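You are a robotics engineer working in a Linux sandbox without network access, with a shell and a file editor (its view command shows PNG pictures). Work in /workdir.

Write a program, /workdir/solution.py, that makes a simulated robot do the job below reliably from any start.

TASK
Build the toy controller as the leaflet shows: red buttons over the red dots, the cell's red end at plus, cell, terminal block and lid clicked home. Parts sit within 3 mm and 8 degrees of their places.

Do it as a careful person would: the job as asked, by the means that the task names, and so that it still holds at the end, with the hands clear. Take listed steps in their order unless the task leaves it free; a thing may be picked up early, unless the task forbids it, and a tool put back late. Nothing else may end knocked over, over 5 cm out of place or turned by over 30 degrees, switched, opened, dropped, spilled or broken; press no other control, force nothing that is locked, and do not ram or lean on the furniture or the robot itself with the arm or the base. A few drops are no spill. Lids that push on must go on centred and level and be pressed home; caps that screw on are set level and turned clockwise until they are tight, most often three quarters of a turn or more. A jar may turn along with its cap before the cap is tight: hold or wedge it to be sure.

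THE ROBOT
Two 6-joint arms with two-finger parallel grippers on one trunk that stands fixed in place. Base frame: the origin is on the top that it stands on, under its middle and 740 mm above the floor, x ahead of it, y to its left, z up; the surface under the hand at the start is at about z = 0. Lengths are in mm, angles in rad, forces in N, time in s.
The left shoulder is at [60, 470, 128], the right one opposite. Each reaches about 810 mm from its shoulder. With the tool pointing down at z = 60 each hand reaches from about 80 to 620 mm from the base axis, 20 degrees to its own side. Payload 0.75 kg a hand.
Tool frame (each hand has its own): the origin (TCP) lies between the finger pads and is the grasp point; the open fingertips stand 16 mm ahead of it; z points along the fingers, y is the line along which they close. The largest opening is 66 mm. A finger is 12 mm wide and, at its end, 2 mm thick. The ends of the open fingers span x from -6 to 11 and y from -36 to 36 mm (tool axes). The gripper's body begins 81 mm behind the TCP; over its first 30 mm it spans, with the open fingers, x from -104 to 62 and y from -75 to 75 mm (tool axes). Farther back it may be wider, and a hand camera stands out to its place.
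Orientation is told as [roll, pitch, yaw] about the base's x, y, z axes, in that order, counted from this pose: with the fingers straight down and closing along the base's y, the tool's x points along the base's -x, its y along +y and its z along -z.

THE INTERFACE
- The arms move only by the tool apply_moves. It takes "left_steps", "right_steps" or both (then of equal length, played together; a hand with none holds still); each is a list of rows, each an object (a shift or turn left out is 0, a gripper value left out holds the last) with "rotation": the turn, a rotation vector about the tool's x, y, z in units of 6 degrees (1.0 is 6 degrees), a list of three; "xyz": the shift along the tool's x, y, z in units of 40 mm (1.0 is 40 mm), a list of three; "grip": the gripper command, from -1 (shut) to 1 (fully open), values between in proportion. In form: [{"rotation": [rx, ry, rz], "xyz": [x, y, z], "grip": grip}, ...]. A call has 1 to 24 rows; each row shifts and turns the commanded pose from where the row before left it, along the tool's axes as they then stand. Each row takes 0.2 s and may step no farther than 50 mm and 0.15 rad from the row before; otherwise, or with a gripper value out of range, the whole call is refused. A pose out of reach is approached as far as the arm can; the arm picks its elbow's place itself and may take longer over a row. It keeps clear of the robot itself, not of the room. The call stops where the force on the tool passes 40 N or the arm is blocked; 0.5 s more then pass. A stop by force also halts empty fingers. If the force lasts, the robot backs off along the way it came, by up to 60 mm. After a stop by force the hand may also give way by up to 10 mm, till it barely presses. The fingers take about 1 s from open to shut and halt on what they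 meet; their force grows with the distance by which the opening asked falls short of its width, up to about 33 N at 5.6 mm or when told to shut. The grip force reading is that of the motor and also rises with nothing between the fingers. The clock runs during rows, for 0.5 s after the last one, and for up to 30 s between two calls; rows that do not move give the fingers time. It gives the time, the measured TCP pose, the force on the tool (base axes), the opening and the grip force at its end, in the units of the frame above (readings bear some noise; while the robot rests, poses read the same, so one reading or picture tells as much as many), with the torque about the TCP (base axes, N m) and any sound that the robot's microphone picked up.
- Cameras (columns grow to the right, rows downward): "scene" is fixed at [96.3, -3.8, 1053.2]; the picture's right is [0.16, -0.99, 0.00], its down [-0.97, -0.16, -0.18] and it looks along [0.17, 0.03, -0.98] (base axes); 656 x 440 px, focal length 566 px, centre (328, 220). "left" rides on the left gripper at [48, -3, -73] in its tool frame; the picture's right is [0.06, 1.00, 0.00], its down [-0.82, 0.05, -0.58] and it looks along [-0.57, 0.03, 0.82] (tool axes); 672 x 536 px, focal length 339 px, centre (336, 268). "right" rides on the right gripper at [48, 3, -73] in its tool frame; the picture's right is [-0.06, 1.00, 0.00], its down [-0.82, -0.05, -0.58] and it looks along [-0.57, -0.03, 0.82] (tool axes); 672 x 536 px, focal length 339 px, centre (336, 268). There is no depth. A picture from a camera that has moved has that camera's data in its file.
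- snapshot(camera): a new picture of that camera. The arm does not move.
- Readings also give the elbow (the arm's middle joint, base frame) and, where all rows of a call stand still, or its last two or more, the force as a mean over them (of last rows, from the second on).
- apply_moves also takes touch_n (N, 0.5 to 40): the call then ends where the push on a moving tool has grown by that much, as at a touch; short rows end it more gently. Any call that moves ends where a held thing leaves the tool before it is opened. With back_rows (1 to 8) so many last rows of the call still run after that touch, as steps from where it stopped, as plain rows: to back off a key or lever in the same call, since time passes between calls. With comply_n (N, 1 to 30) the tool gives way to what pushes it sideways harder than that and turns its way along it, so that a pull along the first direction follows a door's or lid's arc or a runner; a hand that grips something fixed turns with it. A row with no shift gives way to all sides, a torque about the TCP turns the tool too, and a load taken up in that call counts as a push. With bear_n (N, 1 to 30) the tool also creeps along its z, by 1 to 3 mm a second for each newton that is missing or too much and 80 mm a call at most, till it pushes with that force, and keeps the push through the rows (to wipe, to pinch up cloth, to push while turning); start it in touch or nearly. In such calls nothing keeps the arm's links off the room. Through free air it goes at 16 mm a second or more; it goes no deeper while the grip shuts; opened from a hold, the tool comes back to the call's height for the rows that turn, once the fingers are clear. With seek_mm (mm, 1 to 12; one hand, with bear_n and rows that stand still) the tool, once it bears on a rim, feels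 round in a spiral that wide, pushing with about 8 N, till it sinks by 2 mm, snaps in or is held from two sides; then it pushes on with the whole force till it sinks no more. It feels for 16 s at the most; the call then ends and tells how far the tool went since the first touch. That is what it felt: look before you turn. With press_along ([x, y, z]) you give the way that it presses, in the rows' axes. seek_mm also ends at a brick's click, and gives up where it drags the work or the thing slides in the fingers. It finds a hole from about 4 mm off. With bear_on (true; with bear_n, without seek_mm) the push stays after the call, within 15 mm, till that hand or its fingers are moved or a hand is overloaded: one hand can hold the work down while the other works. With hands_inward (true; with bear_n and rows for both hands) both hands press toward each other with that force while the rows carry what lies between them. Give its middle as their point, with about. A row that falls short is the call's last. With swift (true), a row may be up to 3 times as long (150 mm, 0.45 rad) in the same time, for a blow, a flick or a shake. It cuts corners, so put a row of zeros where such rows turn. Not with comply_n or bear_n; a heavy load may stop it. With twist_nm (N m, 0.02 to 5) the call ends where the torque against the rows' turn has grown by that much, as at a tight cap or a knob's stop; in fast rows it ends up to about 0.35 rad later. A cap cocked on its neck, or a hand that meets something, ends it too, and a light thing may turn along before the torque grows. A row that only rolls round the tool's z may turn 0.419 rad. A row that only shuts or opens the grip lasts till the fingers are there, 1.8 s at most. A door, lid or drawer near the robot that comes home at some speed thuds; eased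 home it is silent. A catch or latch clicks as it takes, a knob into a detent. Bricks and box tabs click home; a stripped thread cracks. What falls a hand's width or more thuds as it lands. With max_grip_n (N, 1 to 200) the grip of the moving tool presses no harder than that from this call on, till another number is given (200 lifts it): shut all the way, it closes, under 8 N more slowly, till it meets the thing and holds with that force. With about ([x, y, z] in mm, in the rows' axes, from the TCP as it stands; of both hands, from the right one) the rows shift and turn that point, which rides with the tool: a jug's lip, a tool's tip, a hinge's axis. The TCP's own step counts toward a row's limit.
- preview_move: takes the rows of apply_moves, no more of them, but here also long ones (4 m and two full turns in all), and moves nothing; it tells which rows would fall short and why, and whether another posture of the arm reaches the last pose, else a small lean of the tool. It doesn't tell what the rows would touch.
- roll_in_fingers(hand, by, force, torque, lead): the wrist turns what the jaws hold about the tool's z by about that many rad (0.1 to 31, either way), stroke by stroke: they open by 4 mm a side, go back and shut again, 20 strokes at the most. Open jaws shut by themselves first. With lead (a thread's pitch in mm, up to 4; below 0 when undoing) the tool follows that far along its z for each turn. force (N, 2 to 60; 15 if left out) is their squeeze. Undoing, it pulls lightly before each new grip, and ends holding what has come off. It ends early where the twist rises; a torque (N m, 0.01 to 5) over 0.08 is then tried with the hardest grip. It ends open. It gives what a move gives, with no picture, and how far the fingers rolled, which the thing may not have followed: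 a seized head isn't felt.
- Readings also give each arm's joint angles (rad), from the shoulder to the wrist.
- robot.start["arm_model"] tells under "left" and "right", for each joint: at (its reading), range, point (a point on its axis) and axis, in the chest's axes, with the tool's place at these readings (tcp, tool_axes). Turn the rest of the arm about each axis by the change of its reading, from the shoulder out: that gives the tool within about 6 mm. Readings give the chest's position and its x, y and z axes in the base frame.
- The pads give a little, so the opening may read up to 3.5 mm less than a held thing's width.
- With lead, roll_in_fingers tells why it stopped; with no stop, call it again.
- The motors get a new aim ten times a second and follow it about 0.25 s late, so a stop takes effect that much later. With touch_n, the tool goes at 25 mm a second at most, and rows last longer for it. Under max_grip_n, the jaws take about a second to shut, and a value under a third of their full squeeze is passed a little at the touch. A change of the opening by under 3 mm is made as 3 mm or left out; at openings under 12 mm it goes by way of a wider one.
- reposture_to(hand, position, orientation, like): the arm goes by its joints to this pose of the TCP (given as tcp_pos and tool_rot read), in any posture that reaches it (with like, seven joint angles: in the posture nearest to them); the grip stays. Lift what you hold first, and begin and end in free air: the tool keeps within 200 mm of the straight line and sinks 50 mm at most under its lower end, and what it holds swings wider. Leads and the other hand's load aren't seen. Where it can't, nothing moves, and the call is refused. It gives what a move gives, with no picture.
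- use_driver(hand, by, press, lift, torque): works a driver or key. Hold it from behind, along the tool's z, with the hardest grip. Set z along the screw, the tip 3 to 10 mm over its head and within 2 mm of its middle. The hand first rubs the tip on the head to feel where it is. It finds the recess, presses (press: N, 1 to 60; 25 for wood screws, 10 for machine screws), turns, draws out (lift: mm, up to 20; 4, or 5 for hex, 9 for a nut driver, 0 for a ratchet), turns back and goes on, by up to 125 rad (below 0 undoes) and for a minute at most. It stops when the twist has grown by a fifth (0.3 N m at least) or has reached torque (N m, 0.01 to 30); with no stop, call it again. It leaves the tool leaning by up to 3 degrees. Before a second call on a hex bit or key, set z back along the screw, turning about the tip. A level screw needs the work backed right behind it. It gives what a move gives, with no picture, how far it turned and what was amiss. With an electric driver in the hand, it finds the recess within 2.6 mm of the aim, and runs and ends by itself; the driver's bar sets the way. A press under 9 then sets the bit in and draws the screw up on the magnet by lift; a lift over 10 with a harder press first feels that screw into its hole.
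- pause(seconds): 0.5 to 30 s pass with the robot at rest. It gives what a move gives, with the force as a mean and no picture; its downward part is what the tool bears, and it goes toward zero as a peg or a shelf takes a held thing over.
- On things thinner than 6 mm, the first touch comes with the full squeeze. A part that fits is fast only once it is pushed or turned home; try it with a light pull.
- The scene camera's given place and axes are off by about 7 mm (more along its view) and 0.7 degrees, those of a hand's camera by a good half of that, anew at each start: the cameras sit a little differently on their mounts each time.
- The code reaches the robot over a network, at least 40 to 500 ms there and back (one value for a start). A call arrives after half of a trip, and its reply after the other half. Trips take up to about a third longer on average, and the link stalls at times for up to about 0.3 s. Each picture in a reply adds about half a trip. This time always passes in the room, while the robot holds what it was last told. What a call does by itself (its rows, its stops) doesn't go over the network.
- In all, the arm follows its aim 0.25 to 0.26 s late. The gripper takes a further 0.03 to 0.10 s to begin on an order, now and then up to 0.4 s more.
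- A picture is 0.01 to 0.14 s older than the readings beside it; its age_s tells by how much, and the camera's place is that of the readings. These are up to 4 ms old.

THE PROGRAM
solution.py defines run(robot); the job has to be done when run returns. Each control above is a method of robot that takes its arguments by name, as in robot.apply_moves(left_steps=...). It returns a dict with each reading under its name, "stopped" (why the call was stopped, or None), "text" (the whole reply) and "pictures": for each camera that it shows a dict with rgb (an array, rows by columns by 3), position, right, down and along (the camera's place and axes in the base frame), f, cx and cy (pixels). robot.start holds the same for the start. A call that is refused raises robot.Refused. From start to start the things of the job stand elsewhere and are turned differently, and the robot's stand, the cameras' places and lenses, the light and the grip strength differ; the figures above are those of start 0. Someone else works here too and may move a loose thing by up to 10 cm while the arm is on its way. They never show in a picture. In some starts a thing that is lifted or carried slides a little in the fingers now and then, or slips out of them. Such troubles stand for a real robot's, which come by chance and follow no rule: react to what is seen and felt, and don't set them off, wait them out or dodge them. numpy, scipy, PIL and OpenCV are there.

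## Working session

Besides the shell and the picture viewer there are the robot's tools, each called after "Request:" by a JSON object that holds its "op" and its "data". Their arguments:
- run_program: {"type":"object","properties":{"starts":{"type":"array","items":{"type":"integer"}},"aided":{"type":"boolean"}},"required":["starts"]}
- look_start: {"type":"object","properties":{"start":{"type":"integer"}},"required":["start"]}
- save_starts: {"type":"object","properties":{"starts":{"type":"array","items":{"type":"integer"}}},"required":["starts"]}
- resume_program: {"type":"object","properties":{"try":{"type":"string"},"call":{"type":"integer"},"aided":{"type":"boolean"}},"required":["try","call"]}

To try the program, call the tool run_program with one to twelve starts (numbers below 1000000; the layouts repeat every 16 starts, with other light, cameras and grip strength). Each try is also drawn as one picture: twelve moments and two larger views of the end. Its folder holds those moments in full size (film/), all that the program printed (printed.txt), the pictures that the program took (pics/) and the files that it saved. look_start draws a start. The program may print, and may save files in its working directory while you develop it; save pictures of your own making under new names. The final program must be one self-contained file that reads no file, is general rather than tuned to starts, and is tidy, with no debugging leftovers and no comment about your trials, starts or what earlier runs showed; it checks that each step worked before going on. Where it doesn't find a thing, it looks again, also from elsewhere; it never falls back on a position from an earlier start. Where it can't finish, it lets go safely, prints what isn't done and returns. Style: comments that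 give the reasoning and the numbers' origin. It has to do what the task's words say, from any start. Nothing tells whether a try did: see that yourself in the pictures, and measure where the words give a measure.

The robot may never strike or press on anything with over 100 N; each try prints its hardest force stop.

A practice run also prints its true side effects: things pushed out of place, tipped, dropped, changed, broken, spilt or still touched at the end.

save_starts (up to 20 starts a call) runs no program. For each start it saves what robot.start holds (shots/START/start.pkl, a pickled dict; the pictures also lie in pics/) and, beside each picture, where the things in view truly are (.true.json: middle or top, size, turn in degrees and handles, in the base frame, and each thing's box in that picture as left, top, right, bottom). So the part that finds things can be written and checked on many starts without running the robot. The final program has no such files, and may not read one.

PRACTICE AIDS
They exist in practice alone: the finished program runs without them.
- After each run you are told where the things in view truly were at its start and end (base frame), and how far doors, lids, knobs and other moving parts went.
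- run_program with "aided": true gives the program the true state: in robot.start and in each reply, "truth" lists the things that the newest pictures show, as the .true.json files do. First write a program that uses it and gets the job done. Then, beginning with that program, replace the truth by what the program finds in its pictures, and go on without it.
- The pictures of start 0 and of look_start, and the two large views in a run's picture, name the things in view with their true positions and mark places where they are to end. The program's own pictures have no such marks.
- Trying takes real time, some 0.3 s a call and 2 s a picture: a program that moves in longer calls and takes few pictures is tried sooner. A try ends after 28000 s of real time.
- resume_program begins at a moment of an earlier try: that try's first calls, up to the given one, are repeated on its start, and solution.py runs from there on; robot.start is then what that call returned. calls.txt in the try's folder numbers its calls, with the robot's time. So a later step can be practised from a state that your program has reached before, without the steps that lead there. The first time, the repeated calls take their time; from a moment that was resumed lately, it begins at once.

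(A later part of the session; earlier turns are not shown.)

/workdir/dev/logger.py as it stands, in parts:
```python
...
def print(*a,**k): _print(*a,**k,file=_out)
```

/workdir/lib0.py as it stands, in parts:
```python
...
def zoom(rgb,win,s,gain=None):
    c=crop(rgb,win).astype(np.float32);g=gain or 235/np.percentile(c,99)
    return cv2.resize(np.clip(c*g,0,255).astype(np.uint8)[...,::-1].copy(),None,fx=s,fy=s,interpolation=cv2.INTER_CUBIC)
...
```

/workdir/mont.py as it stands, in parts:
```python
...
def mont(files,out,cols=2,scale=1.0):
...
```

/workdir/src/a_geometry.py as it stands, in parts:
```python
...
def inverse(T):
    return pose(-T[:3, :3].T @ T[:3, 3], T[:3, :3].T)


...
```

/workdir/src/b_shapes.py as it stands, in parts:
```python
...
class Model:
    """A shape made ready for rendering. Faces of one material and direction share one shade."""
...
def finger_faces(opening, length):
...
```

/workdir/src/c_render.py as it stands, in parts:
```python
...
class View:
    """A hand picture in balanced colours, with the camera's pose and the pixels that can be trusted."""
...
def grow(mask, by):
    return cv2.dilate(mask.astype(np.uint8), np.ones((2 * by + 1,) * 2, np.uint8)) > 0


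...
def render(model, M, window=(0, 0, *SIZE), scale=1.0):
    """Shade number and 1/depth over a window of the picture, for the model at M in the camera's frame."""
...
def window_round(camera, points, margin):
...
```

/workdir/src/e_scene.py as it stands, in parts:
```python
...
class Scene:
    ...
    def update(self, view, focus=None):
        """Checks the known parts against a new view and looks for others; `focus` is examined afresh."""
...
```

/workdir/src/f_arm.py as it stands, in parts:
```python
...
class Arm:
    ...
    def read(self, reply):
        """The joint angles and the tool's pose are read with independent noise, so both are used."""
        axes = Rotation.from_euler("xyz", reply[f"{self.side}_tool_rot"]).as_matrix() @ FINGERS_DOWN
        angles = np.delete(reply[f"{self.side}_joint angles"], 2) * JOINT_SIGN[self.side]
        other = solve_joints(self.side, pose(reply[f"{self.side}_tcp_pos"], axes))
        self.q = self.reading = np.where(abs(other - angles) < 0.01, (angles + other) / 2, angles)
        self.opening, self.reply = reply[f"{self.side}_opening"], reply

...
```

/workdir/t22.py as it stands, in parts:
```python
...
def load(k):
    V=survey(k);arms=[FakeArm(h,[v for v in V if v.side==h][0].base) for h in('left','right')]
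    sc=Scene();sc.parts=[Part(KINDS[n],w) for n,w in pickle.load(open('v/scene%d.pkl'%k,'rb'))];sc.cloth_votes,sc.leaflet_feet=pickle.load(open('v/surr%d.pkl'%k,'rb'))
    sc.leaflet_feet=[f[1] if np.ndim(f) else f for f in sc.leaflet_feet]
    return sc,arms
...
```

```bash
cd /workdir; cat src/e_scene.py; cut -c1-260 runs/012_start0/debug.txt | grep -v "^ *$" | tail -n 60
```

```text
# ----------------------------------------------------------------------------- the kinds of part

def edge_points(faces, spacing):
    points = []
    for corners, _, _ in faces:
        for a, b in zip(corners, np.roll(corners, 1, 0)):
            points += list(np.linspace(a, b, int(norm(b - a) / spacing) + 2))
    points = np.array(points)
    return points[np.unique((points / spacing * 2).round(), axis=0, return_index=True)[1]]


QUARTER = np.pi / 2
ON_ANY_FACE = [np.eye(3), rx(QUARTER), rx(-QUARTER), ry(QUARTER), ry(-QUARTER), rx(np.pi)]


class Kind:
    """A kind of part: its shape, the weight of each colour in finding it, the ways it may lie."""

    def __init__(self, name, faces, colours, rests, unseen=()):
        self.name, self.model, self.colours, self.rests = name, Model(faces), colours, rests
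        self.colour = next(iter(colours))
        self.solid = faces + list(unseen)
        self.edges = edge_points(self.solid, 5)
        self.radius = norm(self.model.points).max()
        self.weights = np.array([[weight * (material == colour) for colour, weight in colours.items()]
                                 for material in self.model.materials], np.float32)
        self.resting = np.array([rz(yaw) @ rest for rest in rests for yaw in np.arange(24) * 15 * DEG])


SWITCH = Kind("switch", switch_faces(), {"black": 1, "red": 3}, ON_ANY_FACE[:5] + [rx(np.pi) @ ry(-8 * DEG)])
TERMINAL = Kind("terminal block", terminal_faces(), {"green": 1, "steel": 1.5}, ON_ANY_FACE)
# A pad may also rest on an edge of its cap and the end of its stem.
PAD = Kind("key pad", pad_faces(), {"wood": 1},
           [np.eye(3), rx(QUARTER), ry(QUARTER), rx(np.pi), rx(69 * DEG), ry(63 * DEG)])
CELL = Kind("cell", cell_faces(), {"blue": 1, "red": 1}, [np.eye(3)])
LID = Kind("lid", lid_faces(), {"wood": 1}, [np.eye(3)], block(None, span(102), span(48), (-7, 0)))
COLLARS = DOTS * [1, 1, 0] + 2 * UP
STAND = Model(stand_faces())
PAD_IN_STAND = pose([0, 0, MAT_TOP + 16])
FULL_STAND = Model(stand_faces() + moved(pad_faces(), PAD_IN_STAND))
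# For a part that leans on something: every direction of its z, about 22 degrees apart, and every turn.
TUMBLED = np.array([rz(2.4 * k) @ ry(np.arccos(1 - (k + 0.5) / 40)) @ rz(turn)
                    for k in range(80) for turn in np.arange(16) * 22.5 * DEG])


class Part:
    def __init__(self, kind, where, views=(), merit=1.0):
        self.kind, self.where, self.views, self.merit = kind, where, list(views), merit
        self.place = None       # the place where it is fitted, once it is
        self.on_its_way = False
        self.failures = []      # (arm, tool pose) of each attempt on it that failed

    def grudge(self, arms):
        """cost[arm, grasp] for being like a grasp that has failed on this part."""
        tools = self.where @ GRASPS[self.kind].tools
        cost = np.full((len(arms), len(tools)), 0.5 * len(self.failures))
        for arm, tool in self.failures:
            cost[arms.index(arm)] += 0.6 * (norm(tools[:, :3, :3] - tool[:3, :3], (1, 2)) < 0.4)
        return cost


# ----------------------------------------------------------------------------- heights

MAP_LOW, MAP_SIZE = np.array([-600, -380]), np.array([1200, 840])      # 1 mm a cell


def stamp(heights, faces, where=np.eye(4)):
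    for corners, normal, _ in moved(faces, where):
        if normal[2] > 0.05:
            cells = np.round((corners[:, :2] - MAP_LOW) * 16).astype(np.int32)
            low, high = np.maximum(cells.min(0) // 16 - 1, 0), cells.max(0) // 16 + 3
            patch = heights[low[1]:high[1], low[0]:high[0]]
            if patch.size:
                face = cv2.fillConvexPoly(np.zeros_like(patch), cells - 16 * low, float(corners[:, 2].max()), shift=4)
                np.maximum(patch, face, out=patch)
    return heights


def height_at(heights, points):
    x, y = (np.clip((points[..., k] + (0.5 - MAP_LOW[k])).astype(np.int32), 0, MAP_SIZE[k] - 1) for k in (0, 1))
    return heights[y, x]


def widen(heights, by):
    return cv2.dilate(heights, cv2.getStructuringElement(cv2.MORPH_ELLIPSE, (2 * by + 1,) * 2))


COARSE_MAP = np.dstack([*np.meshgrid(*(np.arange(1, n, 3) + low for low, n in zip(MAP_LOW, MAP_SIZE))),
                        np.zeros(MAP_SIZE[::-1] // 3)])
LEAFLET_X = np.array([-90, 395])
GROUND = stamp(np.zeros(MAP_SIZE[::-1], np.float32), FIXTURES.faces + shell_faces())


# ----------------------------------------------------------------------------- finding parts

PITCH = 1.1     # mm a pixel of the templates


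def template(kind, where, camera, window, scale):
    """Weights that reward the part's colours within its outline and its main colour's absence round it."""
    shades = render(kind.model, inverse(camera) @ where, window, scale)[0]
    weights = kind.weights[shades]
    weights[grow(shades, 2) & (shades == 0), 0] = -0.4
    return weights


def patch_round(kind, view, point, radius):
    """The view's evidence for this kind round a point, with the window and scale that it is cut at."""
    scale = apply(inverse(view.camera), point)[2] / FOCAL / PITCH
    half = int(1.25 * radius / PITCH) + 3
    middle = project(view.camera, point)
    to_picture = np.c_[np.eye(2) / scale, middle - (half - 0.5) / scale - 0.5]
    patch = cv2.warpAffine(view.evidence[kind], to_picture, (2 * half, 2 * half),
                           flags=cv2.INTER_LINEAR | cv2.WARP_INVERSE_MAP)
    return patch.reshape(2 * half, 2 * half, -1), (*(middle - half / scale), *(middle + half / scale)), scale


def agreement(kind, where, view):
    """The evidence that the view gives for this pose, and the most that it could give."""
    patch, window, scale = patch_round(kind, view, where[:3, 3], kind.radius)
    weights = template(kind, where, view.camera, window, scale)
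    return (weights * patch).sum(), abs(weights * patch).sum() + 1


def misfit(model, where, view, painting="painted"):
    """How unlike the picture the model's painting is (or the bare background, painted in its stead)."""
    shown = imitate(model, where, view, 0.5)
    if shown is None:
        return 2.0
    return np.log(((shown["real"] - shown[painting]) ** 2).sum(-1)[shown["used"]] / 200 + 1).mean()


def guesses(kind, seed, views, rotations, ground, most):
    """The best poses near the seed, of all in which the part, so turned, touches the ground."""
    shifts = np.array(list(itertools.product(np.arange(-12, 13) * 1.3, np.arange(-12, 13) * 1.3, [0])))
    places = np.empty((len(rotations), len(shifts), 3), np.float32)
    for k, axes in enumerate(rotations):
        outline = (kind.edges @ axes.T).astype(np.float32)
        places[k] = seed + shifts
        places[k, :, 2] = (height_at(ground, places[k, :, None] + outline) - outline[:, 2]).max(1)
    scores = np.zeros(places.shape[:2])
    for view in views:
        _, window, scale = patch_round(kind, view, seed, kind.radius)
        templates = np.array([template(kind, pose(seed, axes), view.camera, window, scale) for axes in rotations])
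        patch = patch_round(kind, view, seed, kind.radius + 20)[0]
        slid = np.lib.stride_tricks.sliding_window_view(patch, templates.shape[1:])[:, :, 0]
        maps = np.tensordot(templates, slid, ((1, 2, 3), (2, 3, 4)))
        cells = (project(view.camera, places) - project(view.camera, seed)) * scale + len(slid) // 2
        u, v = np.moveaxis(np.clip(cells.round().astype(int), 0, len(slid) - 1), -1, 0)
        scores += maps[np.arange(len(rotations))[:, None], v, u]
    found = []
    for k in np.argsort(-scores.max(1))[:12 * most]:
        if all(norm(rotvec(rotations[k] @ other[:3, :3].T)) > 0.5 for other in found):
            found.append(pose(places[k, scores[k].argmax()], rotations[k]))
    return found[:most]


def examine(kind, seed, views, ground):
    """The part that explains these views best round the seed."""
    def judged(where, handicap):
        evidence, most = np.sum([agreement(kind, where, view) for view in views], 0)
        unlike = np.mean([misfit(kind.model, where, view) for view in views])
        part = Part(kind, where, views, evidence / most)
        part.unlike=unlike
        return evidence * np.exp(-0.5 * unlike) * handicap, part

    softens = (2, 2, 1.5, 1, 1, 0)
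    results = [judged(fit(kind.model, guess, views, [3, 3, 0.4, 0.01, 0.01, 0.2], softens), 1)
               for guess in guesses(kind, seed, views, kind.resting, ground, 4)]
    best = max(results, key=lambda result: result[0])[1]
    uneven = np.ptp(height_at(ground, apply(best.where, 1.4 * kind.edges))) > 2
    if best.merit < (0.9 if uneven else 0.65) and len(views) > 1:
        results += [judged(fit(kind.model, guess, views, [3, 3, 3, 0.2, 0.2, 0.2], (2,) + softens), 0.94)
                    for guess in guesses(kind, best.where[:3, 3], views[:2], TUMBLED[::1 + 15 * (kind is CELL)], ground, 6)]
    return max(results, key=lambda result: result[0])[1]


def blobs(mask, camera, height):
    """Middles and areas (mm2) of a mask's patches, taken to lie at this height."""
    _, _, stats, middles = cv2.connectedComponentsWithStats(mask.astype(np.uint8))
    points = on_plane(camera, middles[1:] + 0.5, height)
    return points, stats[1:, cv2.CC_STAT_AREA] * (apply(inverse(camera), points)[:, 2] / FOCAL) ** 2


class Scene:
    """What is known of the table: the parts, and how high things stand on it."""

    def __init__(self):
        self.parts = []
        self.cloth_votes, self.leaflet_feet = np.zeros((2, *COARSE_MAP.shape[:2])), []

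    def note_surroundings(self, view):
        """Off the mat stand a leaflet (white) and cloths (orange, yellow); both are to be kept clear of."""
        seen = view.shows(COARSE_MAP) & (norm(COARSE_MAP - view.camera[:3, 3]) < 420)
        u, v = project(view.camera, COARSE_MAP[seen]).astype(int).T
        self.cloth_votes[:, seen] += [view.likeness["cloth"][v, u] > 0, view.likeness["cloth"][v, u] <= 0]
        white = np.zeros(seen.shape, np.uint8)
        white[seen] = (view.likeness["white"][v, u] > 0) & (COARSE_MAP[seen, 1] > MAT_Y[1] + 8)
        first = white.argmax(0)
        # A column's first white cell is the leaflet's foot only if the bare table before it is seen.
        columns = np.nonzero(white.any(0) & seen[first - 3, np.arange(len(first))])[0]
        self.leaflet_feet += [y for x, y, _ in COARSE_MAP[first[columns], columns] if y < 300 and x < LEAFLET_X[1]]

    def far_edge(self, x):
        """Where the open table ends. Till the leaflet is seen, it may stand right behind the mat."""
        if not LEAFLET_X[0] < x < LEAFLET_X[1]:
            return MAT_Y[1] + 90
        return np.percentile(self.leaflet_feet, 25) - 7 if len(self.leaflet_feet) > 30 else MAT_Y[1] + 15

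    def surroundings(self):
        cloth = cv2.morphologyEx((self.cloth_votes[0] > 3 * self.cloth_votes[1]).view(np.uint8), cv2.MORPH_CLOSE, np.ones((7, 7)))
        cloth = cv2.resize(cloth, MAP_SIZE.tolist(), interpolation=cv2.INTER_NEAREST)
        heights = np.clip(1.5 * (cv2.distanceTransform(cloth, cv2.DIST_L2, 3) - 3), 0, 60)
        # The leaflet is an A3 sheet that leans back by 30 degrees.
        sheet = np.clip(1.75 * (np.arange(MAP_SIZE[1]) + MAP_LOW[1] - self.far_edge(0)), 0, 270)
        behind = slice(*(LEAFLET_X - MAP_LOW[0]))
        heights[:, behind] = np.maximum(heights[:, behind], sheet[:, None])
        return heights

    def heights(self, but=None):
        heights = np.maximum(GROUND, self.surroundings())
        for part in self.parts:
            if part is not but:
                stamp(heights, part.kind.solid, part.where)
        return heights

    def loose(self, kind):
        return [part for part in self.parts if part.kind is kind and part.place is None]

    def ground(self):
        heights = GROUND.copy()
        for part in self.parts:
            if part.place is not None or part.kind is LID:
                stamp(heights, part.kind.solid, part.where)
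        return heights

    def weigh(self, view):
        """Gives the view its evidence for each kind; what is fixed or fitted speaks for no loose part."""
        materials = np.array(FIXTURES.materials)
        explained = {colour: (materials == colour)[view.fixtures[0]] for colour in view.likeness}
        for part in self.parts:
            if part.place is not None or part.kind is LID:
                outline = silhouette(part.kind.model, part.where, view.camera)
                for colour in part.kind.colours:
                    explained[colour] |= outline
        view.evidence = {}
        for kind in (CELL, TERMINAL, SWITCH, PAD):
            view.evidence[kind] = np.dstack([
                np.minimum(view.likeness[colour], ~grow(explained[colour], 2)) * view.usable for colour in kind.colours])

    def find_lid(self, view):
        """The lid is see-through; it is found by the pattern of its eight collars."""
        points, areas = blobs(view.likeness["wood"] * view.usable > 0, view.camera, MAT_TOP + 8)
        points = points[(areas > 40) & (areas < 230) & (points[:, 1] < 290) & (norm(points - view.camera[:3, 3]) < 380)]
        best = 4.3, None
        for yaw in np.arange(-60, 60) * 1.5 * DEG:
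            middles = (points[:, None] - COLLARS @ rz(yaw).T).reshape(-1, 3)
            votes = np.exp(-(norm(middles[:, None] - middles) / 4) ** 4).sum(1)
            if len(votes) and votes.max() > best[0]:
                best = votes.max(), pose([*middles[votes.argmax(), :2], MAT_TOP + 7], rz(yaw))
        if best[1] is not None:
            where = fit(LID.model, best[1], [view], [3, 3, 1, 0.01, 0.01, 0.05])
            self.parts = [part for part in self.parts if part.kind is not LID] + [Part(LID, where, [view])]

    def update(self, view, focus=None):
        """Checks the known parts against a new view and looks for others; `focus` is examined afresh."""
        if not any(part.kind is LID and part.place is not None for part in self.parts):
            self.find_lid(view)
        self.weigh(view)
        self.note_surroundings(view)
        ground = self.ground()
        for kind in (CELL, TERMINAL, SWITCH, PAD):
            self.update_kind(kind, view, ground, focus)

    def update_kind(self, kind, view, ground, focus):
        def plain(where):
            return norm(where[:3, 3] - view.camera[:3, 3]) < 330 and view.shows(apply(where, kind.edges)).mean() > 0.85

        def in_reach(point):
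            return plain(pose(point + 10 * UP)) or any(norm((old.where[:3, 3] - point)[:2]) < 15 for old in earlier)

        def add(part):
            for old in self.loose(kind) + earlier:
                if norm((old.where - part.where)[:2, 3]) < 9:
                    part.failures, part.on_its_way = old.failures, old.on_its_way
                    if old in self.parts:
                        self.parts.remove(old)
            self.parts.append(part)

        earlier = []
        for part in self.loose(kind):
            if plain(part.where) or part is focus and view.shows(apply(part.where, kind.edges)).mean() > 0.5:
                evidence, most = agreement(kind, part.where, view)
                if evidence < 0.7 * most or part is focus:
                    self.parts.remove(part)
                    earlier.append(part)
                else:
                    part.views = sorted(part.views + [view], key=lambda v: norm((v.camera - part.where)[:3, 3]))[:2]
        if kind is PAD:
            for stand in STANDS:
                if plain(stand @ PAD_IN_STAND) and misfit(FULL_STAND, stand, view) < 0.7 * misfit(STAND, stand, view):
                    add(Part(PAD, stand @ PAD_IN_STAND, [view]))
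        left = (view.evidence[kind][..., :1 + (kind is not TERMINAL)] > 0).any(-1)
        for part in self.loose(kind):
            left &= ~grow(silhouette(kind.model, part.where, view.camera), 4)
        tried = []
        while True:
            points, areas = blobs(cv2.morphologyEx(left.view(np.uint8), cv2.MORPH_OPEN, np.ones((4, 4))), view.camera, 17)
            seeds = [point for point, area in zip(points, areas) if 70 < area < 2000 and abs(point[0]) < 425
                     and -190 < point[1] < self.far_edge(point[0]) and in_reach(point) and all(norm(point - t) > 3 for t in tried)]
            if not seeds:
                return
            tried.append(seeds[0])
            nearby = [old for old in earlier if norm((old.where[:3, 3] - seeds[0])[:2]) < 22]
            for views in [[view] + old.views[:2] for old in nearby if old.views][:1] + [[view]]:
                part = examine(kind, seeds[0], views, ground)
                stands_out = misfit(kind.model, part.where, view, "background") - misfit(kind.model, part.where, view)
                if part.merit > 0.5 and stands_out > 0.3:
                    add(part)
                    left &= ~grow(silhouette(kind.model, part.where, view.camera), 4)
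                    break
right_tcp_pos: [299.6, -400.5, 150.7]
right_tool_rot: [0.001, 0.0, 0.272]
right_ft_force: [0.0, 0.1, -1.4]
right_mean force: [0.41, -0.01, -0.26]
right_ft_torque: [-0.03, -0.05, 0.01]
right_opening: 66.0
right_grasp_force: 0.1
right_joint angles: [0.279, -0.325, 0.0, 2.169, 0.003, 1.299, 0.007]
right_elbow: [22.0, -481.0, 431.2]
left joints allow a turn about the tool's z of: [2.618, -3.316]
chest position: [0.0, -0.1, 128.1]
chest axes: [[1.0, 0.0, 0.0002], [0.0, 1.0, 0.0], [-0.0002, 0.0, 1.0]]
PRESS 30 [ 1.44  2.94  0.17  0.85 -1.23  0.04] t: 119.2
left_tcp_pos: [258.4, 8.6, 53.6]
left_tool_rot: [-0.042, -0.063, -1.519]
left_ft_force: [-2.3, 10.5, 31.1]
left_mean force: [-2.61, 10.51, 30.76]
left_ft_torque: [0.46, 0.2, -0.11]
left_opening: 0.0
left_grasp_force: 25.6
left_joint angles: [1.14, 0.56, 0.0, 1.342, 0.066, 1.197, -0.403]
left_elbow: [148.0, 279.2, 349.9]
right_tcp_pos: [299.6, -400.5, 150.7]
right_tool_rot: [0.003, 0.0, 0.272]
right_ft_force: [0.9, -0.1, 0.6]
right_mean force: [0.49, 0.1, -0.06]
right_ft_torque: [0.03, 0.01, -0.01]
right_opening: 66.0
right_grasp_force: 0.0
right_joint angles: [0.279, -0.325, 0.0, 2.169, 0.003, 1.299, 0.007]
right_elbow: [22.0, -481.0, 431.2]
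left joints allow a turn about the tool's z of: [2.618, -3.316]
chest position: [0.0, -0.1, 128.1]
chest axes: [[1.0, 0.0, 0.0003], [0.0, 1.0, 0.0], [-0.0003, 0.0, 1.0]]
   look #26 left grid [-0.31 -0.52  0.04] call 69 cpu 32
PRESSED [  0.1    1.29   4.32  -0.26 -11.17   2.13] [{'name': 'large micro switch', 'centre': [303.0, 322.0, 20.0], 'size': [28.0, 10.0, 19.0], 'yaw': 154.0, 'tilt': 0, 'foot_top_z': [11.0, 30.0]}, {'name': 'large micro switch', 'centre': [169.0, 199.0, 9.0], 
PLAN terminal block [-156.87  -17.86   16.86] left None 4.12 121.8
   look #27 left grid [-0.21 -0.09  0.08] call 71 cpu 36
PLAN terminal block [-157.07  -17.85   16.33] left None 4.26 129.3
   look #28 left grid [-0.14 -0.1   0.79] call 73 cpu 41
PLAN terminal block [-157.16  -18.01   16.44] left None 4.11 139.1
   look #29 left grid [-0.19 -0.02  0.19] call 75 cpu 46
take terminal block [-0.6   1.24  0.44]
opening 20.8 21.8 33.3
Traceback (most recent call last):
  File "solution.py", line 1679, in run
    try: Job(Spy(robot)).work()
         ~~~~~~~~~~~~~~~~~~~~^^
  File "solution.py", line 1650, in work
    (self.insert if plan.place else self.put_down)(plan)
    ~~~~~~~~~~~~~~~~~~~~~~~~~~~~~~~~~~~~~~~~~~~~~~^^^^^^
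  File "solution.py", line 1549, in put_down
    self.travel(arm, raised(plan.goal, 22) @ inverse(arm.held[1]))
    ~~~~~~~~~~~^^^^^^^^^^^^^^^^^^^^^^^^^^^^^^^^^^^^^^^^^^^^^^^^^^^
  File "solution.py", line 1428, in travel
    self.move(arm, (goals[:-1] if lifts[-1] == 0 else goals) + [before, end + 0.2 * (before - end), end], opening)
    ~~~~~~~~~^^^^^^^^^^^^^^^^^^^^^^^^^^^^^^^^^^^^^^^^^^^^^^^^^^^^^^^^^^^^^^^^^^^^^^^^^^^^^^^^^^^^^^^^^^^^^^^^^^^^^
  File "solution.py", line 1400, in move
    raise Trouble(f"the {arm.side} arm stopped: {why}")
<run_path>.Trouble: the left arm stopped: out of reach
```

```bash
cd /workdir; ls runs/012_start0 runs/012_start0/film; ls runs/012_start0/pics | head -80 | tr '\n' ' '; cat mont.py; cat slib.py
```

```text
runs/012_start0:
calls.txt
debug.txt
film
film.png
log.pkl
pics
printed.txt
solution.py

runs/012_start0/film:
00_0s.png
01_14s.png
02_28s.png
03_44s.png
04_59s.png
05_72s.png
06_85s.png
07_99s.png
08_111s.png
09_129s.png
10_149s.png
11_162s.png
000_left.json 000_left.png 000_right.json 000_right.png 000_scene.json 000_scene.png 005_right.json 005_right.png 007_right.json 007_right.png 010_right.json 010_right.png 013_right.json 013_right.png 015_right.json 015_right.png 018_right.json 018_right.png 020_right.json 020_right.png 023_right.json 023_right.png 025_right.json 025_right.png 031_left.json 031_left.png 033_left.json 033_left.png 036_left.json 036_left.png 038_left.json 038_left.png 041_left.json 041_left.png 043_left.json 043_left.png 046_left.json 046_left.png 048_left.json 048_left.png 050_left.json 050_left.png 053_left.json 053_left.png 062_left.json 062_left.png 064_left.json 064_left.png 066_left.json 066_left.png 069_left.json 069_left.png 074_left.json 074_left.png 076_left.json 076_left.png 086_left.json 086_left.png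 089_left.json 089_left.png 092_left.json 092_left.png 095_left.json 095_left.png import sys, cv2, numpy as np
def mont(files,out,cols=2,scale=1.0):
    ims=[cv2.imread(f) if isinstance(f,str) else f for f in files]
    ims=[cv2.resize(i,None,fx=scale,fy=scale,interpolation=cv2.INTER_AREA if scale<1 else cv2.INTER_CUBIC) for i in ims]
    h=max(i.shape[0] for i in ims);w=max(i.shape[1] for i in ims)
    rows=(len(ims)+cols-1)//cols
    M=np.zeros((rows*h,cols*w,3),np.uint8)
    for k,i in enumerate(ims):
        M[k//cols*h:k//cols*h+i.shape[0],k%cols*w:k%cols*w+i.shape[1]]=i
    cv2.imwrite(out,M)
if __name__=='__main__':
    mont(sys.argv[4:],sys.argv[1],int(sys.argv[2]),float(sys.argv[3]))
exec(open('/workdir/lib0.py').read())
def survey(k):
    d=('runs/006_start%d' if k in(6,14) else 'runs/007_start%d')%k
    L=pickle.load(open('/workdir/'+d+'/log.pkl','rb'));out=[];truth=[]
    for i,(n,kw,r) in enumerate(L):
        if n=='view':
            snap=L[i-1][2];rgb=np.asarray(snap['pictures'][kw['side']]['rgb'],np.float32)*kw['gains']
            fingers=render(Model(finger_faces(kw['opening'],85)),inverse(kw['eye']))[0]>0
            v=View(kw['camera'],rgb,~grow(fingers,4));v.tag=kw['tag'];v.side=kw['side'];v.good=kw['good'];v.truth=snap.get('truth',[]);v.base=kw['base'];v.eye=kw['eye'];v.q=kw['q'];out.append(v)
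    for v in out:
        v.base=[u for u in out if u.side==v.side][-1].base
    return out
SURV=[0,1,3,4,6,7,8,9,10,11,12,13,14,15]
def show(v,g=1.3): return np.clip(v.rgb*g,0,255).astype(np.uint8)[...,::-1].copy()
```

```bash
cd /workdir; grep -E "^(PLAN|take|opening|held|fixture|align|down|RESULT|PRESS |PRESSED|   look|found)" runs/012_start0/debug.txt | cut -c1-150 | tail -n 45; python3 mont.py /tmp/m.png 3 0.75 runs/012_start0/pics/0{53,62,66,69,74,86}_left.png
```

```text
   look #14 left grid [-0.16  0.19  0.19] call 32 cpu 24
   look #15 left grid [-0.2   0.1   0.45] call 34 cpu 25
   look #16 left grid [ 0.43 -1.38  0.66] call 36 cpu 26
   look #17 left grid [-0.73  0.07  0.36] call 38 cpu 26
   look #18 left grid [-0.39  0.18  0.29] call 40 cpu 27
found [('key pad', [168.0, 79.0, 27.0]), ('key pad', [189.0, 170.0, 27.0]), ('key pad', [207.0, 7.0, 27.0]), ('key pad', [257.0, 92.0, 27.0]), ('key p
PLAN cell [-195.59   64.43   18.15] left cell 1.48 77.4
   look #19 left grid [-0.71 -0.27  0.12] call 42 cpu 28
take cell [-1.15  0.57  0.08]
opening 12.6 14.1 33.0
   look #20 left grid [-0.5  -0.08 -0.29] call 49 cpu 30
held [-1.    0.13  1.72  0.4  -2.51  0.97] 1.07
fixture [-0.19  0.45 -1.13  0.62 -0.51  0.12] 0.49
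align 0 [ 0.16 -2.37 26.76  0.04 -1.85 -1.27] 2.92
   look #21 left grid [-0.05  0.07  0.4 ] call 51 cpu 30
held [ 0.35 -0.19 -0.87  2.15  1.97  0.21] 1.2
fixture [-0.28  0.47 -1.06  0.56 -0.67  0.06] 0.4
align 1 [ 2.    0.15 17.52 -0.    1.87 -0.06] 1.77
   look #22 left grid [-0.41 -0.31 -0.08] call 53 cpu 31
held [-0.09 -0.09  0.    0.66 -0.79  0.23] 1.22
fixture [-0.23  0.31 -0.69  0.57 -0.72  0.09] 0.35
align 2 [-1.66  1.   11.22 -0.   -0.71  0.1 ] 1.58
   look #23 left grid [ 0.07 -1.19 -0.31] call 55 cpu 31
held [-0.05 -0.05  0.06  0.27 -0.17  0.26] 1.16
fixture [-0.22  0.23 -1.04  0.73 -0.58  0.07] 0.33
align 3 [ 0.78  0.72 15.82  0.   -0.44 -0.06] 0.83
down [1.41 0.2  5.73] [1.0, 1.5, 7.2]
   look #24 left grid [-0.26 -0.15  0.32] call 59 cpu 32
fixture [ 0.24  0.5  -0.32 -0.07 -0.31 -0.03] 0.3
RESULT cell [-0.72  0.32  6.04  2.5  -2.59  1.66] 0.62
   look #25 left grid [-0.38 -0.08  0.3 ] call 61 cpu 32
PRESS 8 [ 1.09  1.1   0.8   0.26 -0.35  0.05] t: 111.3
PRESS 15 [ 1.13  0.53  0.39  0.34 -0.59 -0.01] t: 114.0
PRESS 25 [ 1.11  2.68  0.15  0.74 -1.01  0.04] t: 116.6
PRESS 30 [ 1.44  2.94  0.17  0.85 -1.23  0.04] t: 119.2
   look #26 left grid [-0.31 -0.52  0.04] call 69 cpu 32
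PRESSED [  0.1    1.29   4.32  -0.26 -11.17   2.13] [{'name': 'large micro switch', 'centre': [303.0, 322.0, 20.0], 'size': [28.0, 10.0, 19.0], 'yaw':
PLAN terminal block [-156.87  -17.86   16.86] left None 4.12 121.8
   look #27 left grid [-0.21 -0.09  0.08] call 71 cpu 36
PLAN terminal block [-157.07  -17.85   16.33] left None 4.26 129.3
   look #28 left grid [-0.14 -0.1   0.79] call 73 cpu 41
PLAN terminal block [-157.16  -18.01   16.44] left None 4.11 139.1
   look #29 left grid [-0.19 -0.02  0.19] call 75 cpu 46
take terminal block [-0.6   1.24  0.44]
opening 20.8 21.8 33.3
```

View /tmp/m.png

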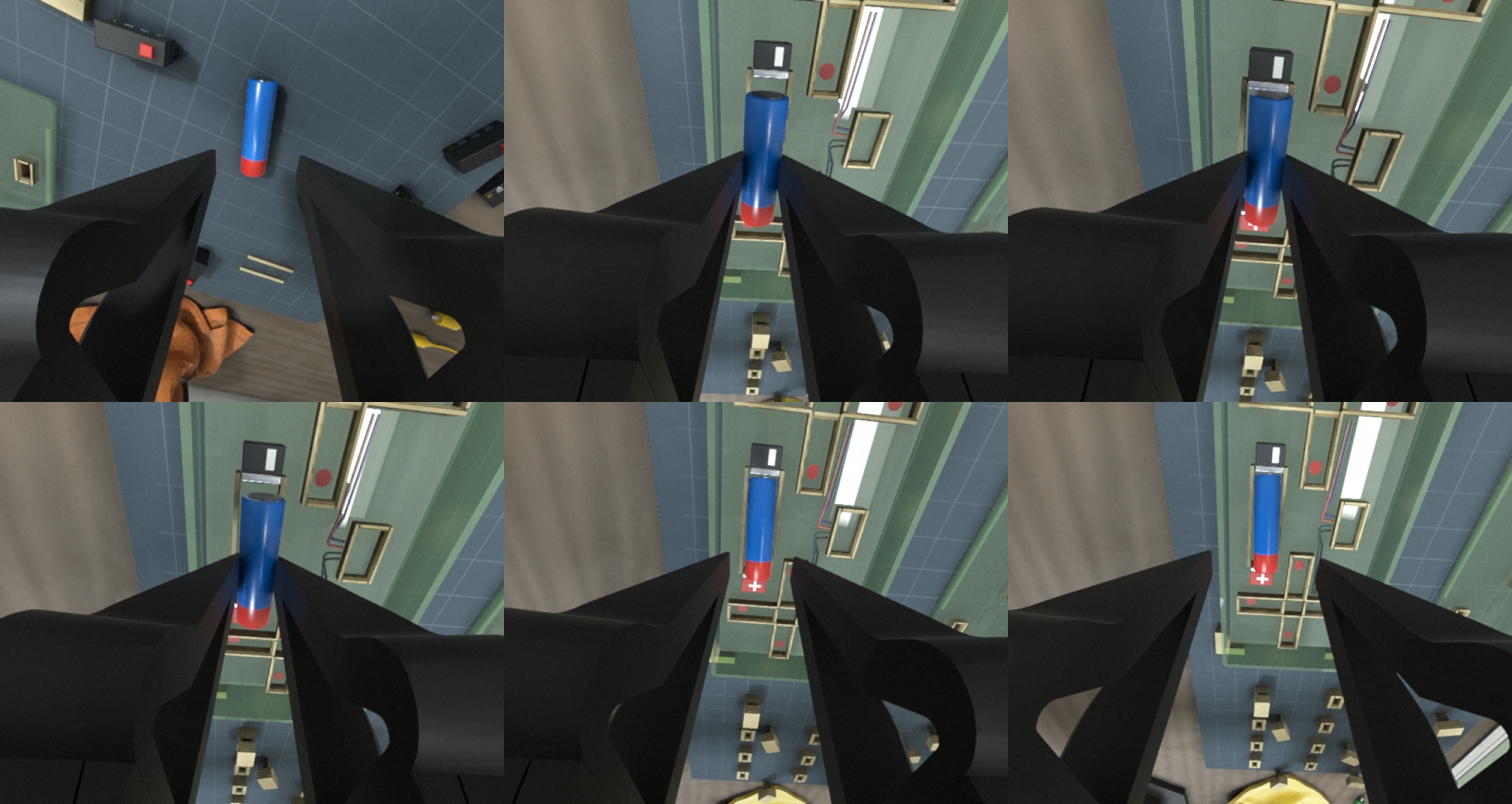

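```bash
cd /workdir; cat > t30.py <<'E'
exec(open('lib0.py').read())
def loadlog(d):
    L=pickle.load(open('/workdir/runs/'+d+'/log.pkl','rb'));out=[]
    for i,(n,kw,r) in enumerate(L):
        if n=='view':
            snap=L[i-1][2];rgb=np.asarray(snap['pictures'][kw['side']]['rgb'],np.float32)*kw['gains']
            fingers=render(Model(finger_faces(kw['opening'],85)),inverse(kw['eye']))[0]>0
            v=View(kw['camera'],rgb,~grow(fingers,4));v.__dict__.update({k:kw[k] for k in kw if k!='camera'});v.truth=snap.get('truth',[]);out.append(v)
    return L,[None]+out
if __name__=='__main__':
    L,V=loadlog('012_start0');L9,V9=loadlog('012_start9')
    ims=[]
    for v in (V[24],V[26],V[23]):
        w=window_round(v.camera,np.array([[x,y,z] for x in(-40,40) for y in(-36,-12) for z in(14,30)]),6);ims.append(zoom(v.rgb,w,4))
    mont(ims,'/tmp/m.png',3)
    for n,k,r in L:
        if r and 'text' in r and ('click' in r['text'] or 'sound' in r['text'].lower()): print(n,r['t'],[l for l in r['text'].split('\n') if 'click' in l or 'ound' in l])
    print([t for t in V[26].truth if 'cell' in t['name']],[t for t in V[24].truth if 'cell' in t['name']],[t for t in V[19].truth if 'cell' in t['name']])
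E
python3 t30.py
```

```text
[] [{'name': 'rechargeable cell', 'centre': [260.0, 15.0, 27.0], 'size': [50.0, 14.0, 14.0], 'yaw': -88.0, 'tilt': 15, 'foot_top_z': [14.0, 40.0]}] [{'name': 'rechargeable cell', 'centre': [348.0, 211.0, 18.0], 'size': [50.0, 14.0, 14.0], 'yaw': 20.0, 'tilt': 0, 'foot_top_z': [11.0, 25.0]}]
```

View /tmp/m.png

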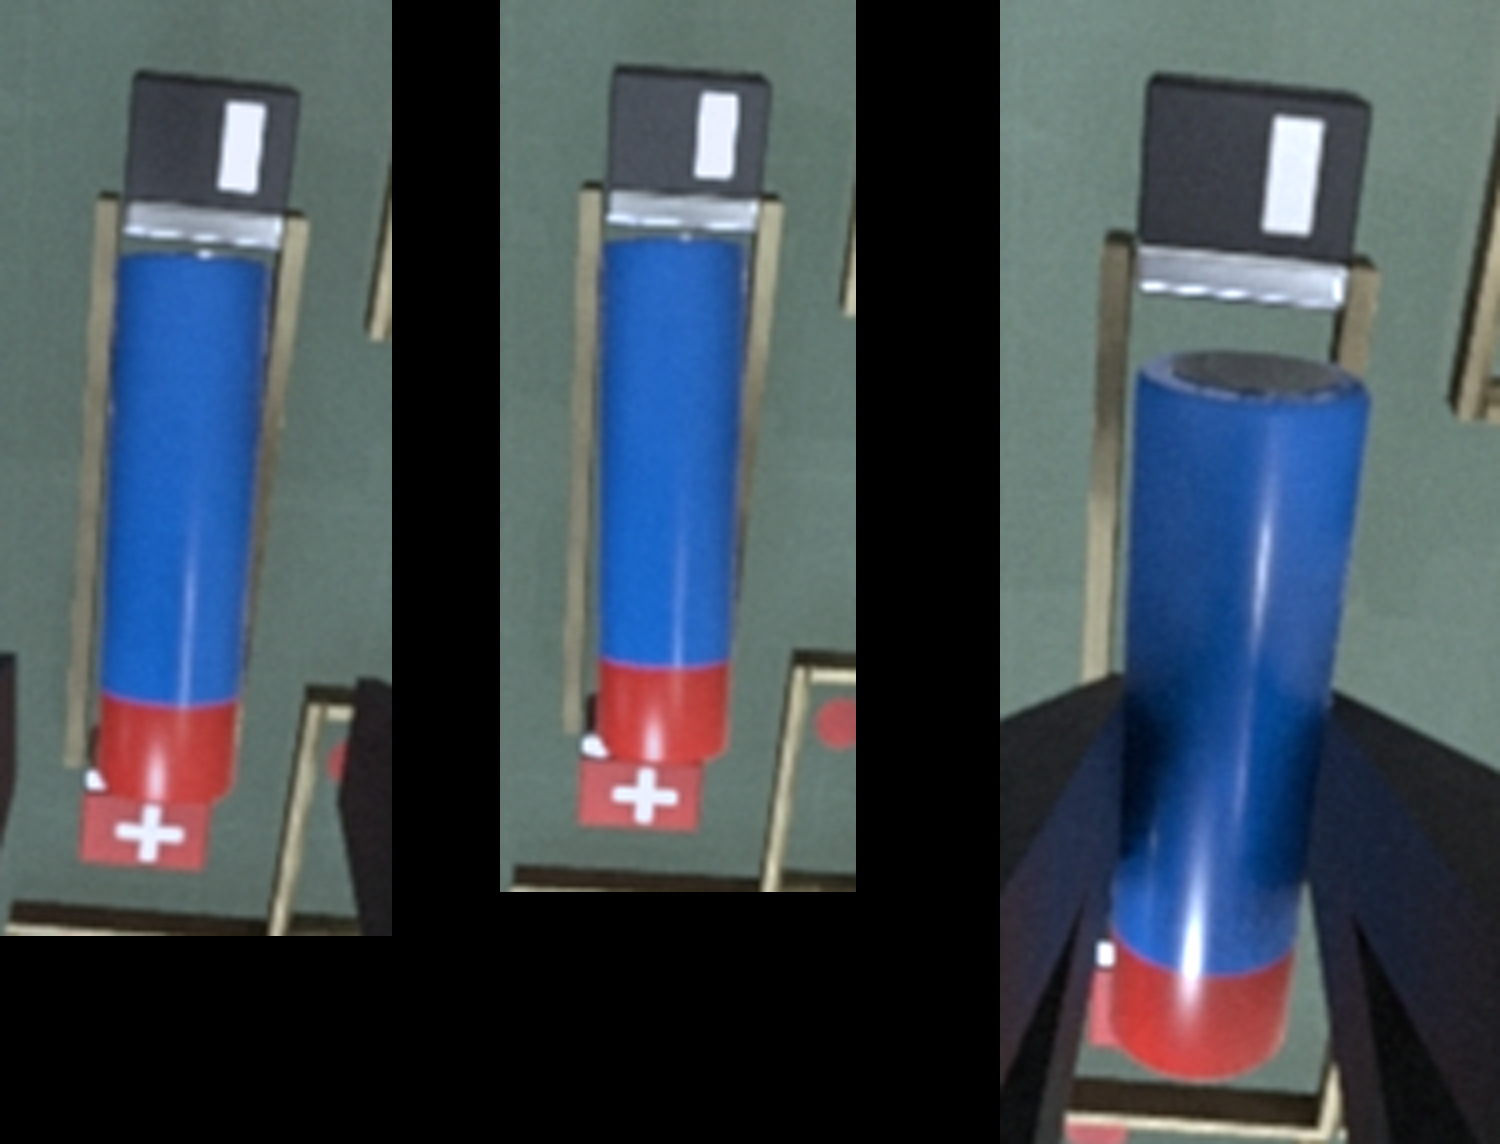

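```bash
cd /workdir
cat > t31.py <<'E'
exec(open('t30.py').read().split("if __name__")[0])
L,V=loadlog('012_start0');L9,V9=loadlog('012_start9')
n,k,r=L[-1];print(n,len(k['left_steps']));print([l for l in r['text'].split('\n') if not l.startswith(('left_','right_','chest'))]);print(r['left_joint angles'],L[-2][2]['left_joint angles'])
for s in k['left_steps']: print(np.array(s['xyz'])*40,np.array(s['rotation'])*6)
ims=[]
for v in V[27:30]+V9[-2:]:
    print(v.q,(v.camera@inverse(v.eye))[:3,2],[(t['centre'],t['yaw'],t['tilt']) for t in v.truth if 'term' in t['name']])
    ims.append(np.clip(v.rgb*1.2,0,255).astype(np.uint8)[:400,100:570,::-1].copy())
mont(ims,'/tmp/m.png',3)
E
python3 t31.py; grep -E "^(PLAN|take|opening|   look)" runs/012_start9/debug.txt | tail -n 7
```

```text
apply_moves 4
['t: 161.9', "left hand out of reach, approached as far as the arm can: row 3 (row 3: the arm would meet the robot's body; short by 5.0 mm and 0.087 rad)", "left joints allow a turn about the tool's z of: [1.047, -0.873]"]
[1.658, 0.56, 0.0, 1.627, -0.846, 1.246, 2.03] [1.634, 0.517, 0.0, 1.67, -0.843, 1.232, 1.785]
[ 5.78 -6.41  0.49] [ 0.22 -0.49 -6.35]
[ 3.13 -5.13 -3.  ] [ 0.35 -0.43 -6.33]
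[ 2.99 -3.75 -2.43] [ 0.32 -0.32 -5.07]
[ 0.83 -0.86 -0.61] [ 0.08 -0.07 -1.27]
[-1.36  0.16  2.08  0.72  1.11  1.06] [-0.18  0.62 -0.77] [([265.0, 172.0, 17.0], -75.0, 90)]
[-0.59  0.47  1.67 -0.69  1.62  2.45] [ 0.2  -0.74 -0.65] [([265.0, 172.0, 17.0], -75.0, 90)]
[-1.35  0.14  2.09  0.71  1.1   1.06] [-0.17  0.61 -0.78] [([265.0, 172.0, 17.0], -75.0, 90)]
[-0.37  0.54  1.47 -0.68  1.45 -1.04] [ 0.48 -0.42 -0.77] []
[-0.37  0.54  1.47 -0.68  1.46 -1.04] [ 0.48 -0.43 -0.77] []
   look #29 left grid [ 0.17 -0.65 -0.24] call 76 cpu 25
PLAN terminal block [-219.67  123.01   16.9 ] left None 4.09 115.1
   look #30 left grid [0.57 0.26 0.03] call 79 cpu 29
PLAN terminal block [-220.03  123.09   16.37] left None 4.1 125.3
   look #31 left grid [0.3  0.3  0.29] call 81 cpu 35
take terminal block [0.58 0.47 2.13]
opening 0.0 21.8 25.6
```

View /tmp/m.png

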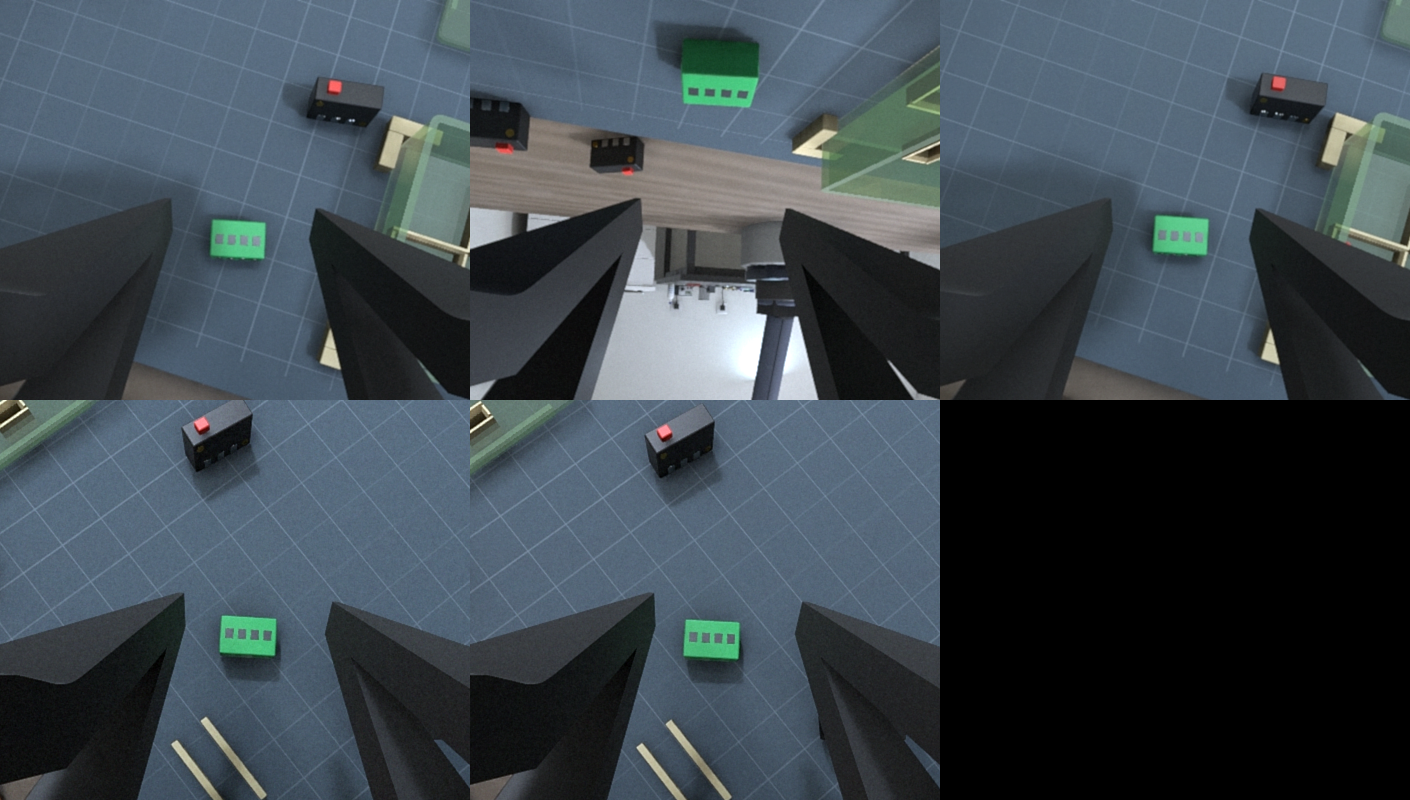

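```bash
cd /workdir; cat runs/012_start9/printed.txt | tail -n 3 | cut -c1-300; tail -n 8 runs/012_start9/calls.txt | cut -c1-200; ls runs/012_start9/film; cat > t31.py <<'E'
exec(open('t30.py').read().split("if __name__")[0])
L9,V9=loadlog('012_start9')
for n,k,r in L9[-9:]:
    if r: print(n,r['t'],r['left_tcp_pos'],r['left_opening'],r['left_ft_force'],r['stopped'],[(t['centre'],t['yaw'],t['tilt']) for t in r.get('truth',[]) if 'term' in t['name']],len(r.get('truth',[])))
a=cv2.imread(sorted(glob.glob('runs/012_start9/film/*'))[-1]);print(a.shape);cv2.imwrite('/tmp/m.png',a)
E
python3 t31.py
```

```text
    raise Trouble(f"the fingers don't hold the {part.kind.name} as they should")
<run_path>.Trouble: the fingers don't hold the terminal block as they should
wall 226 cpu 36
79 125.4 s snapshot
80 132.5 s apply_moves
81 132.7 s snapshot
82 135.2 s apply_moves
83 136.4 s apply_moves
84 137.2 s apply_moves
85 138.4 s apply_moves
86 139.6 s apply_moves
00_0s.png
01_17s.png
02_31s.png
03_43s.png
04_56s.png
05_73s.png
06_78s.png
07_90s.png
08_100s.png
09_114s.png
10_132s.png
11_140s.png
apply_moves 132.5 [416.8, 196.9, 78.6] 40.2 [3.0, -1.6, -1.7] None [] 16Traceback (most recent call last):
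  File "/workdir/t31.py", line 4, in <module>
    if r: print(n,r['t'],r['left_tcp_pos'],r['left_opening'],r['left_ft_force'],r['stopped'],[(t['centre'],t['yaw'],t['tilt']) for t in r.get('truth',[]) if 'term' in t['name']],len(r.get('truth',[])))
                  ~^^^^^
KeyError: 't'
```

View /tmp/m.png

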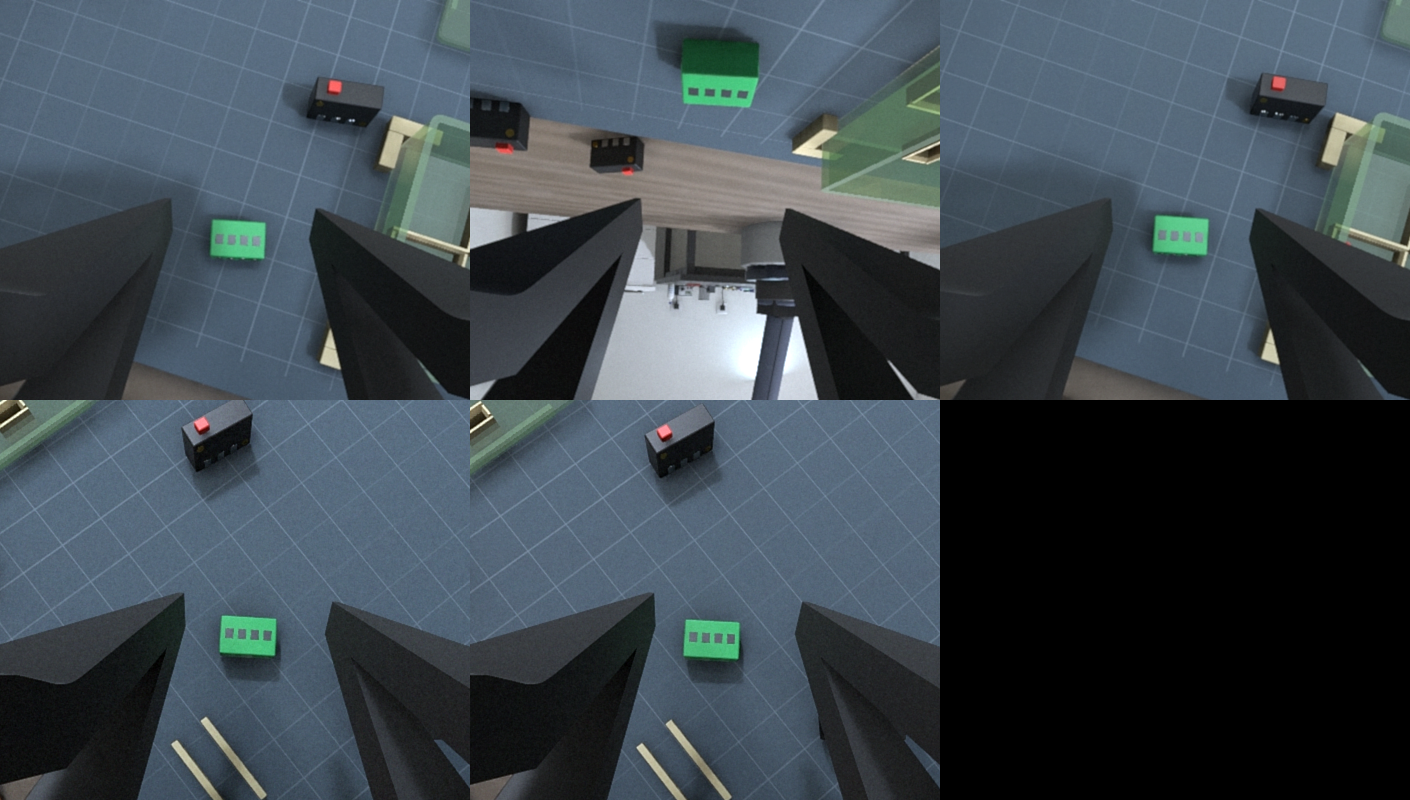

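```bash
cd /workdir; python3 mont.py /tmp/m.png 2 1 runs/012_start9/film/1*.png; python3 -c "
import json
for t in json.load(open('shots/9/pics/000_scene.true.json')) if 0 else []: pass
"; ls shots/9 shots/9/pics
```

```text
shots/9:
pics
start.pkl

shots/9/pics:
000_left.json
000_left.png
000_left.true.json
000_right.json
000_right.png
000_right.true.json
000_scene.json
000_scene.png
000_scene.true.json
```

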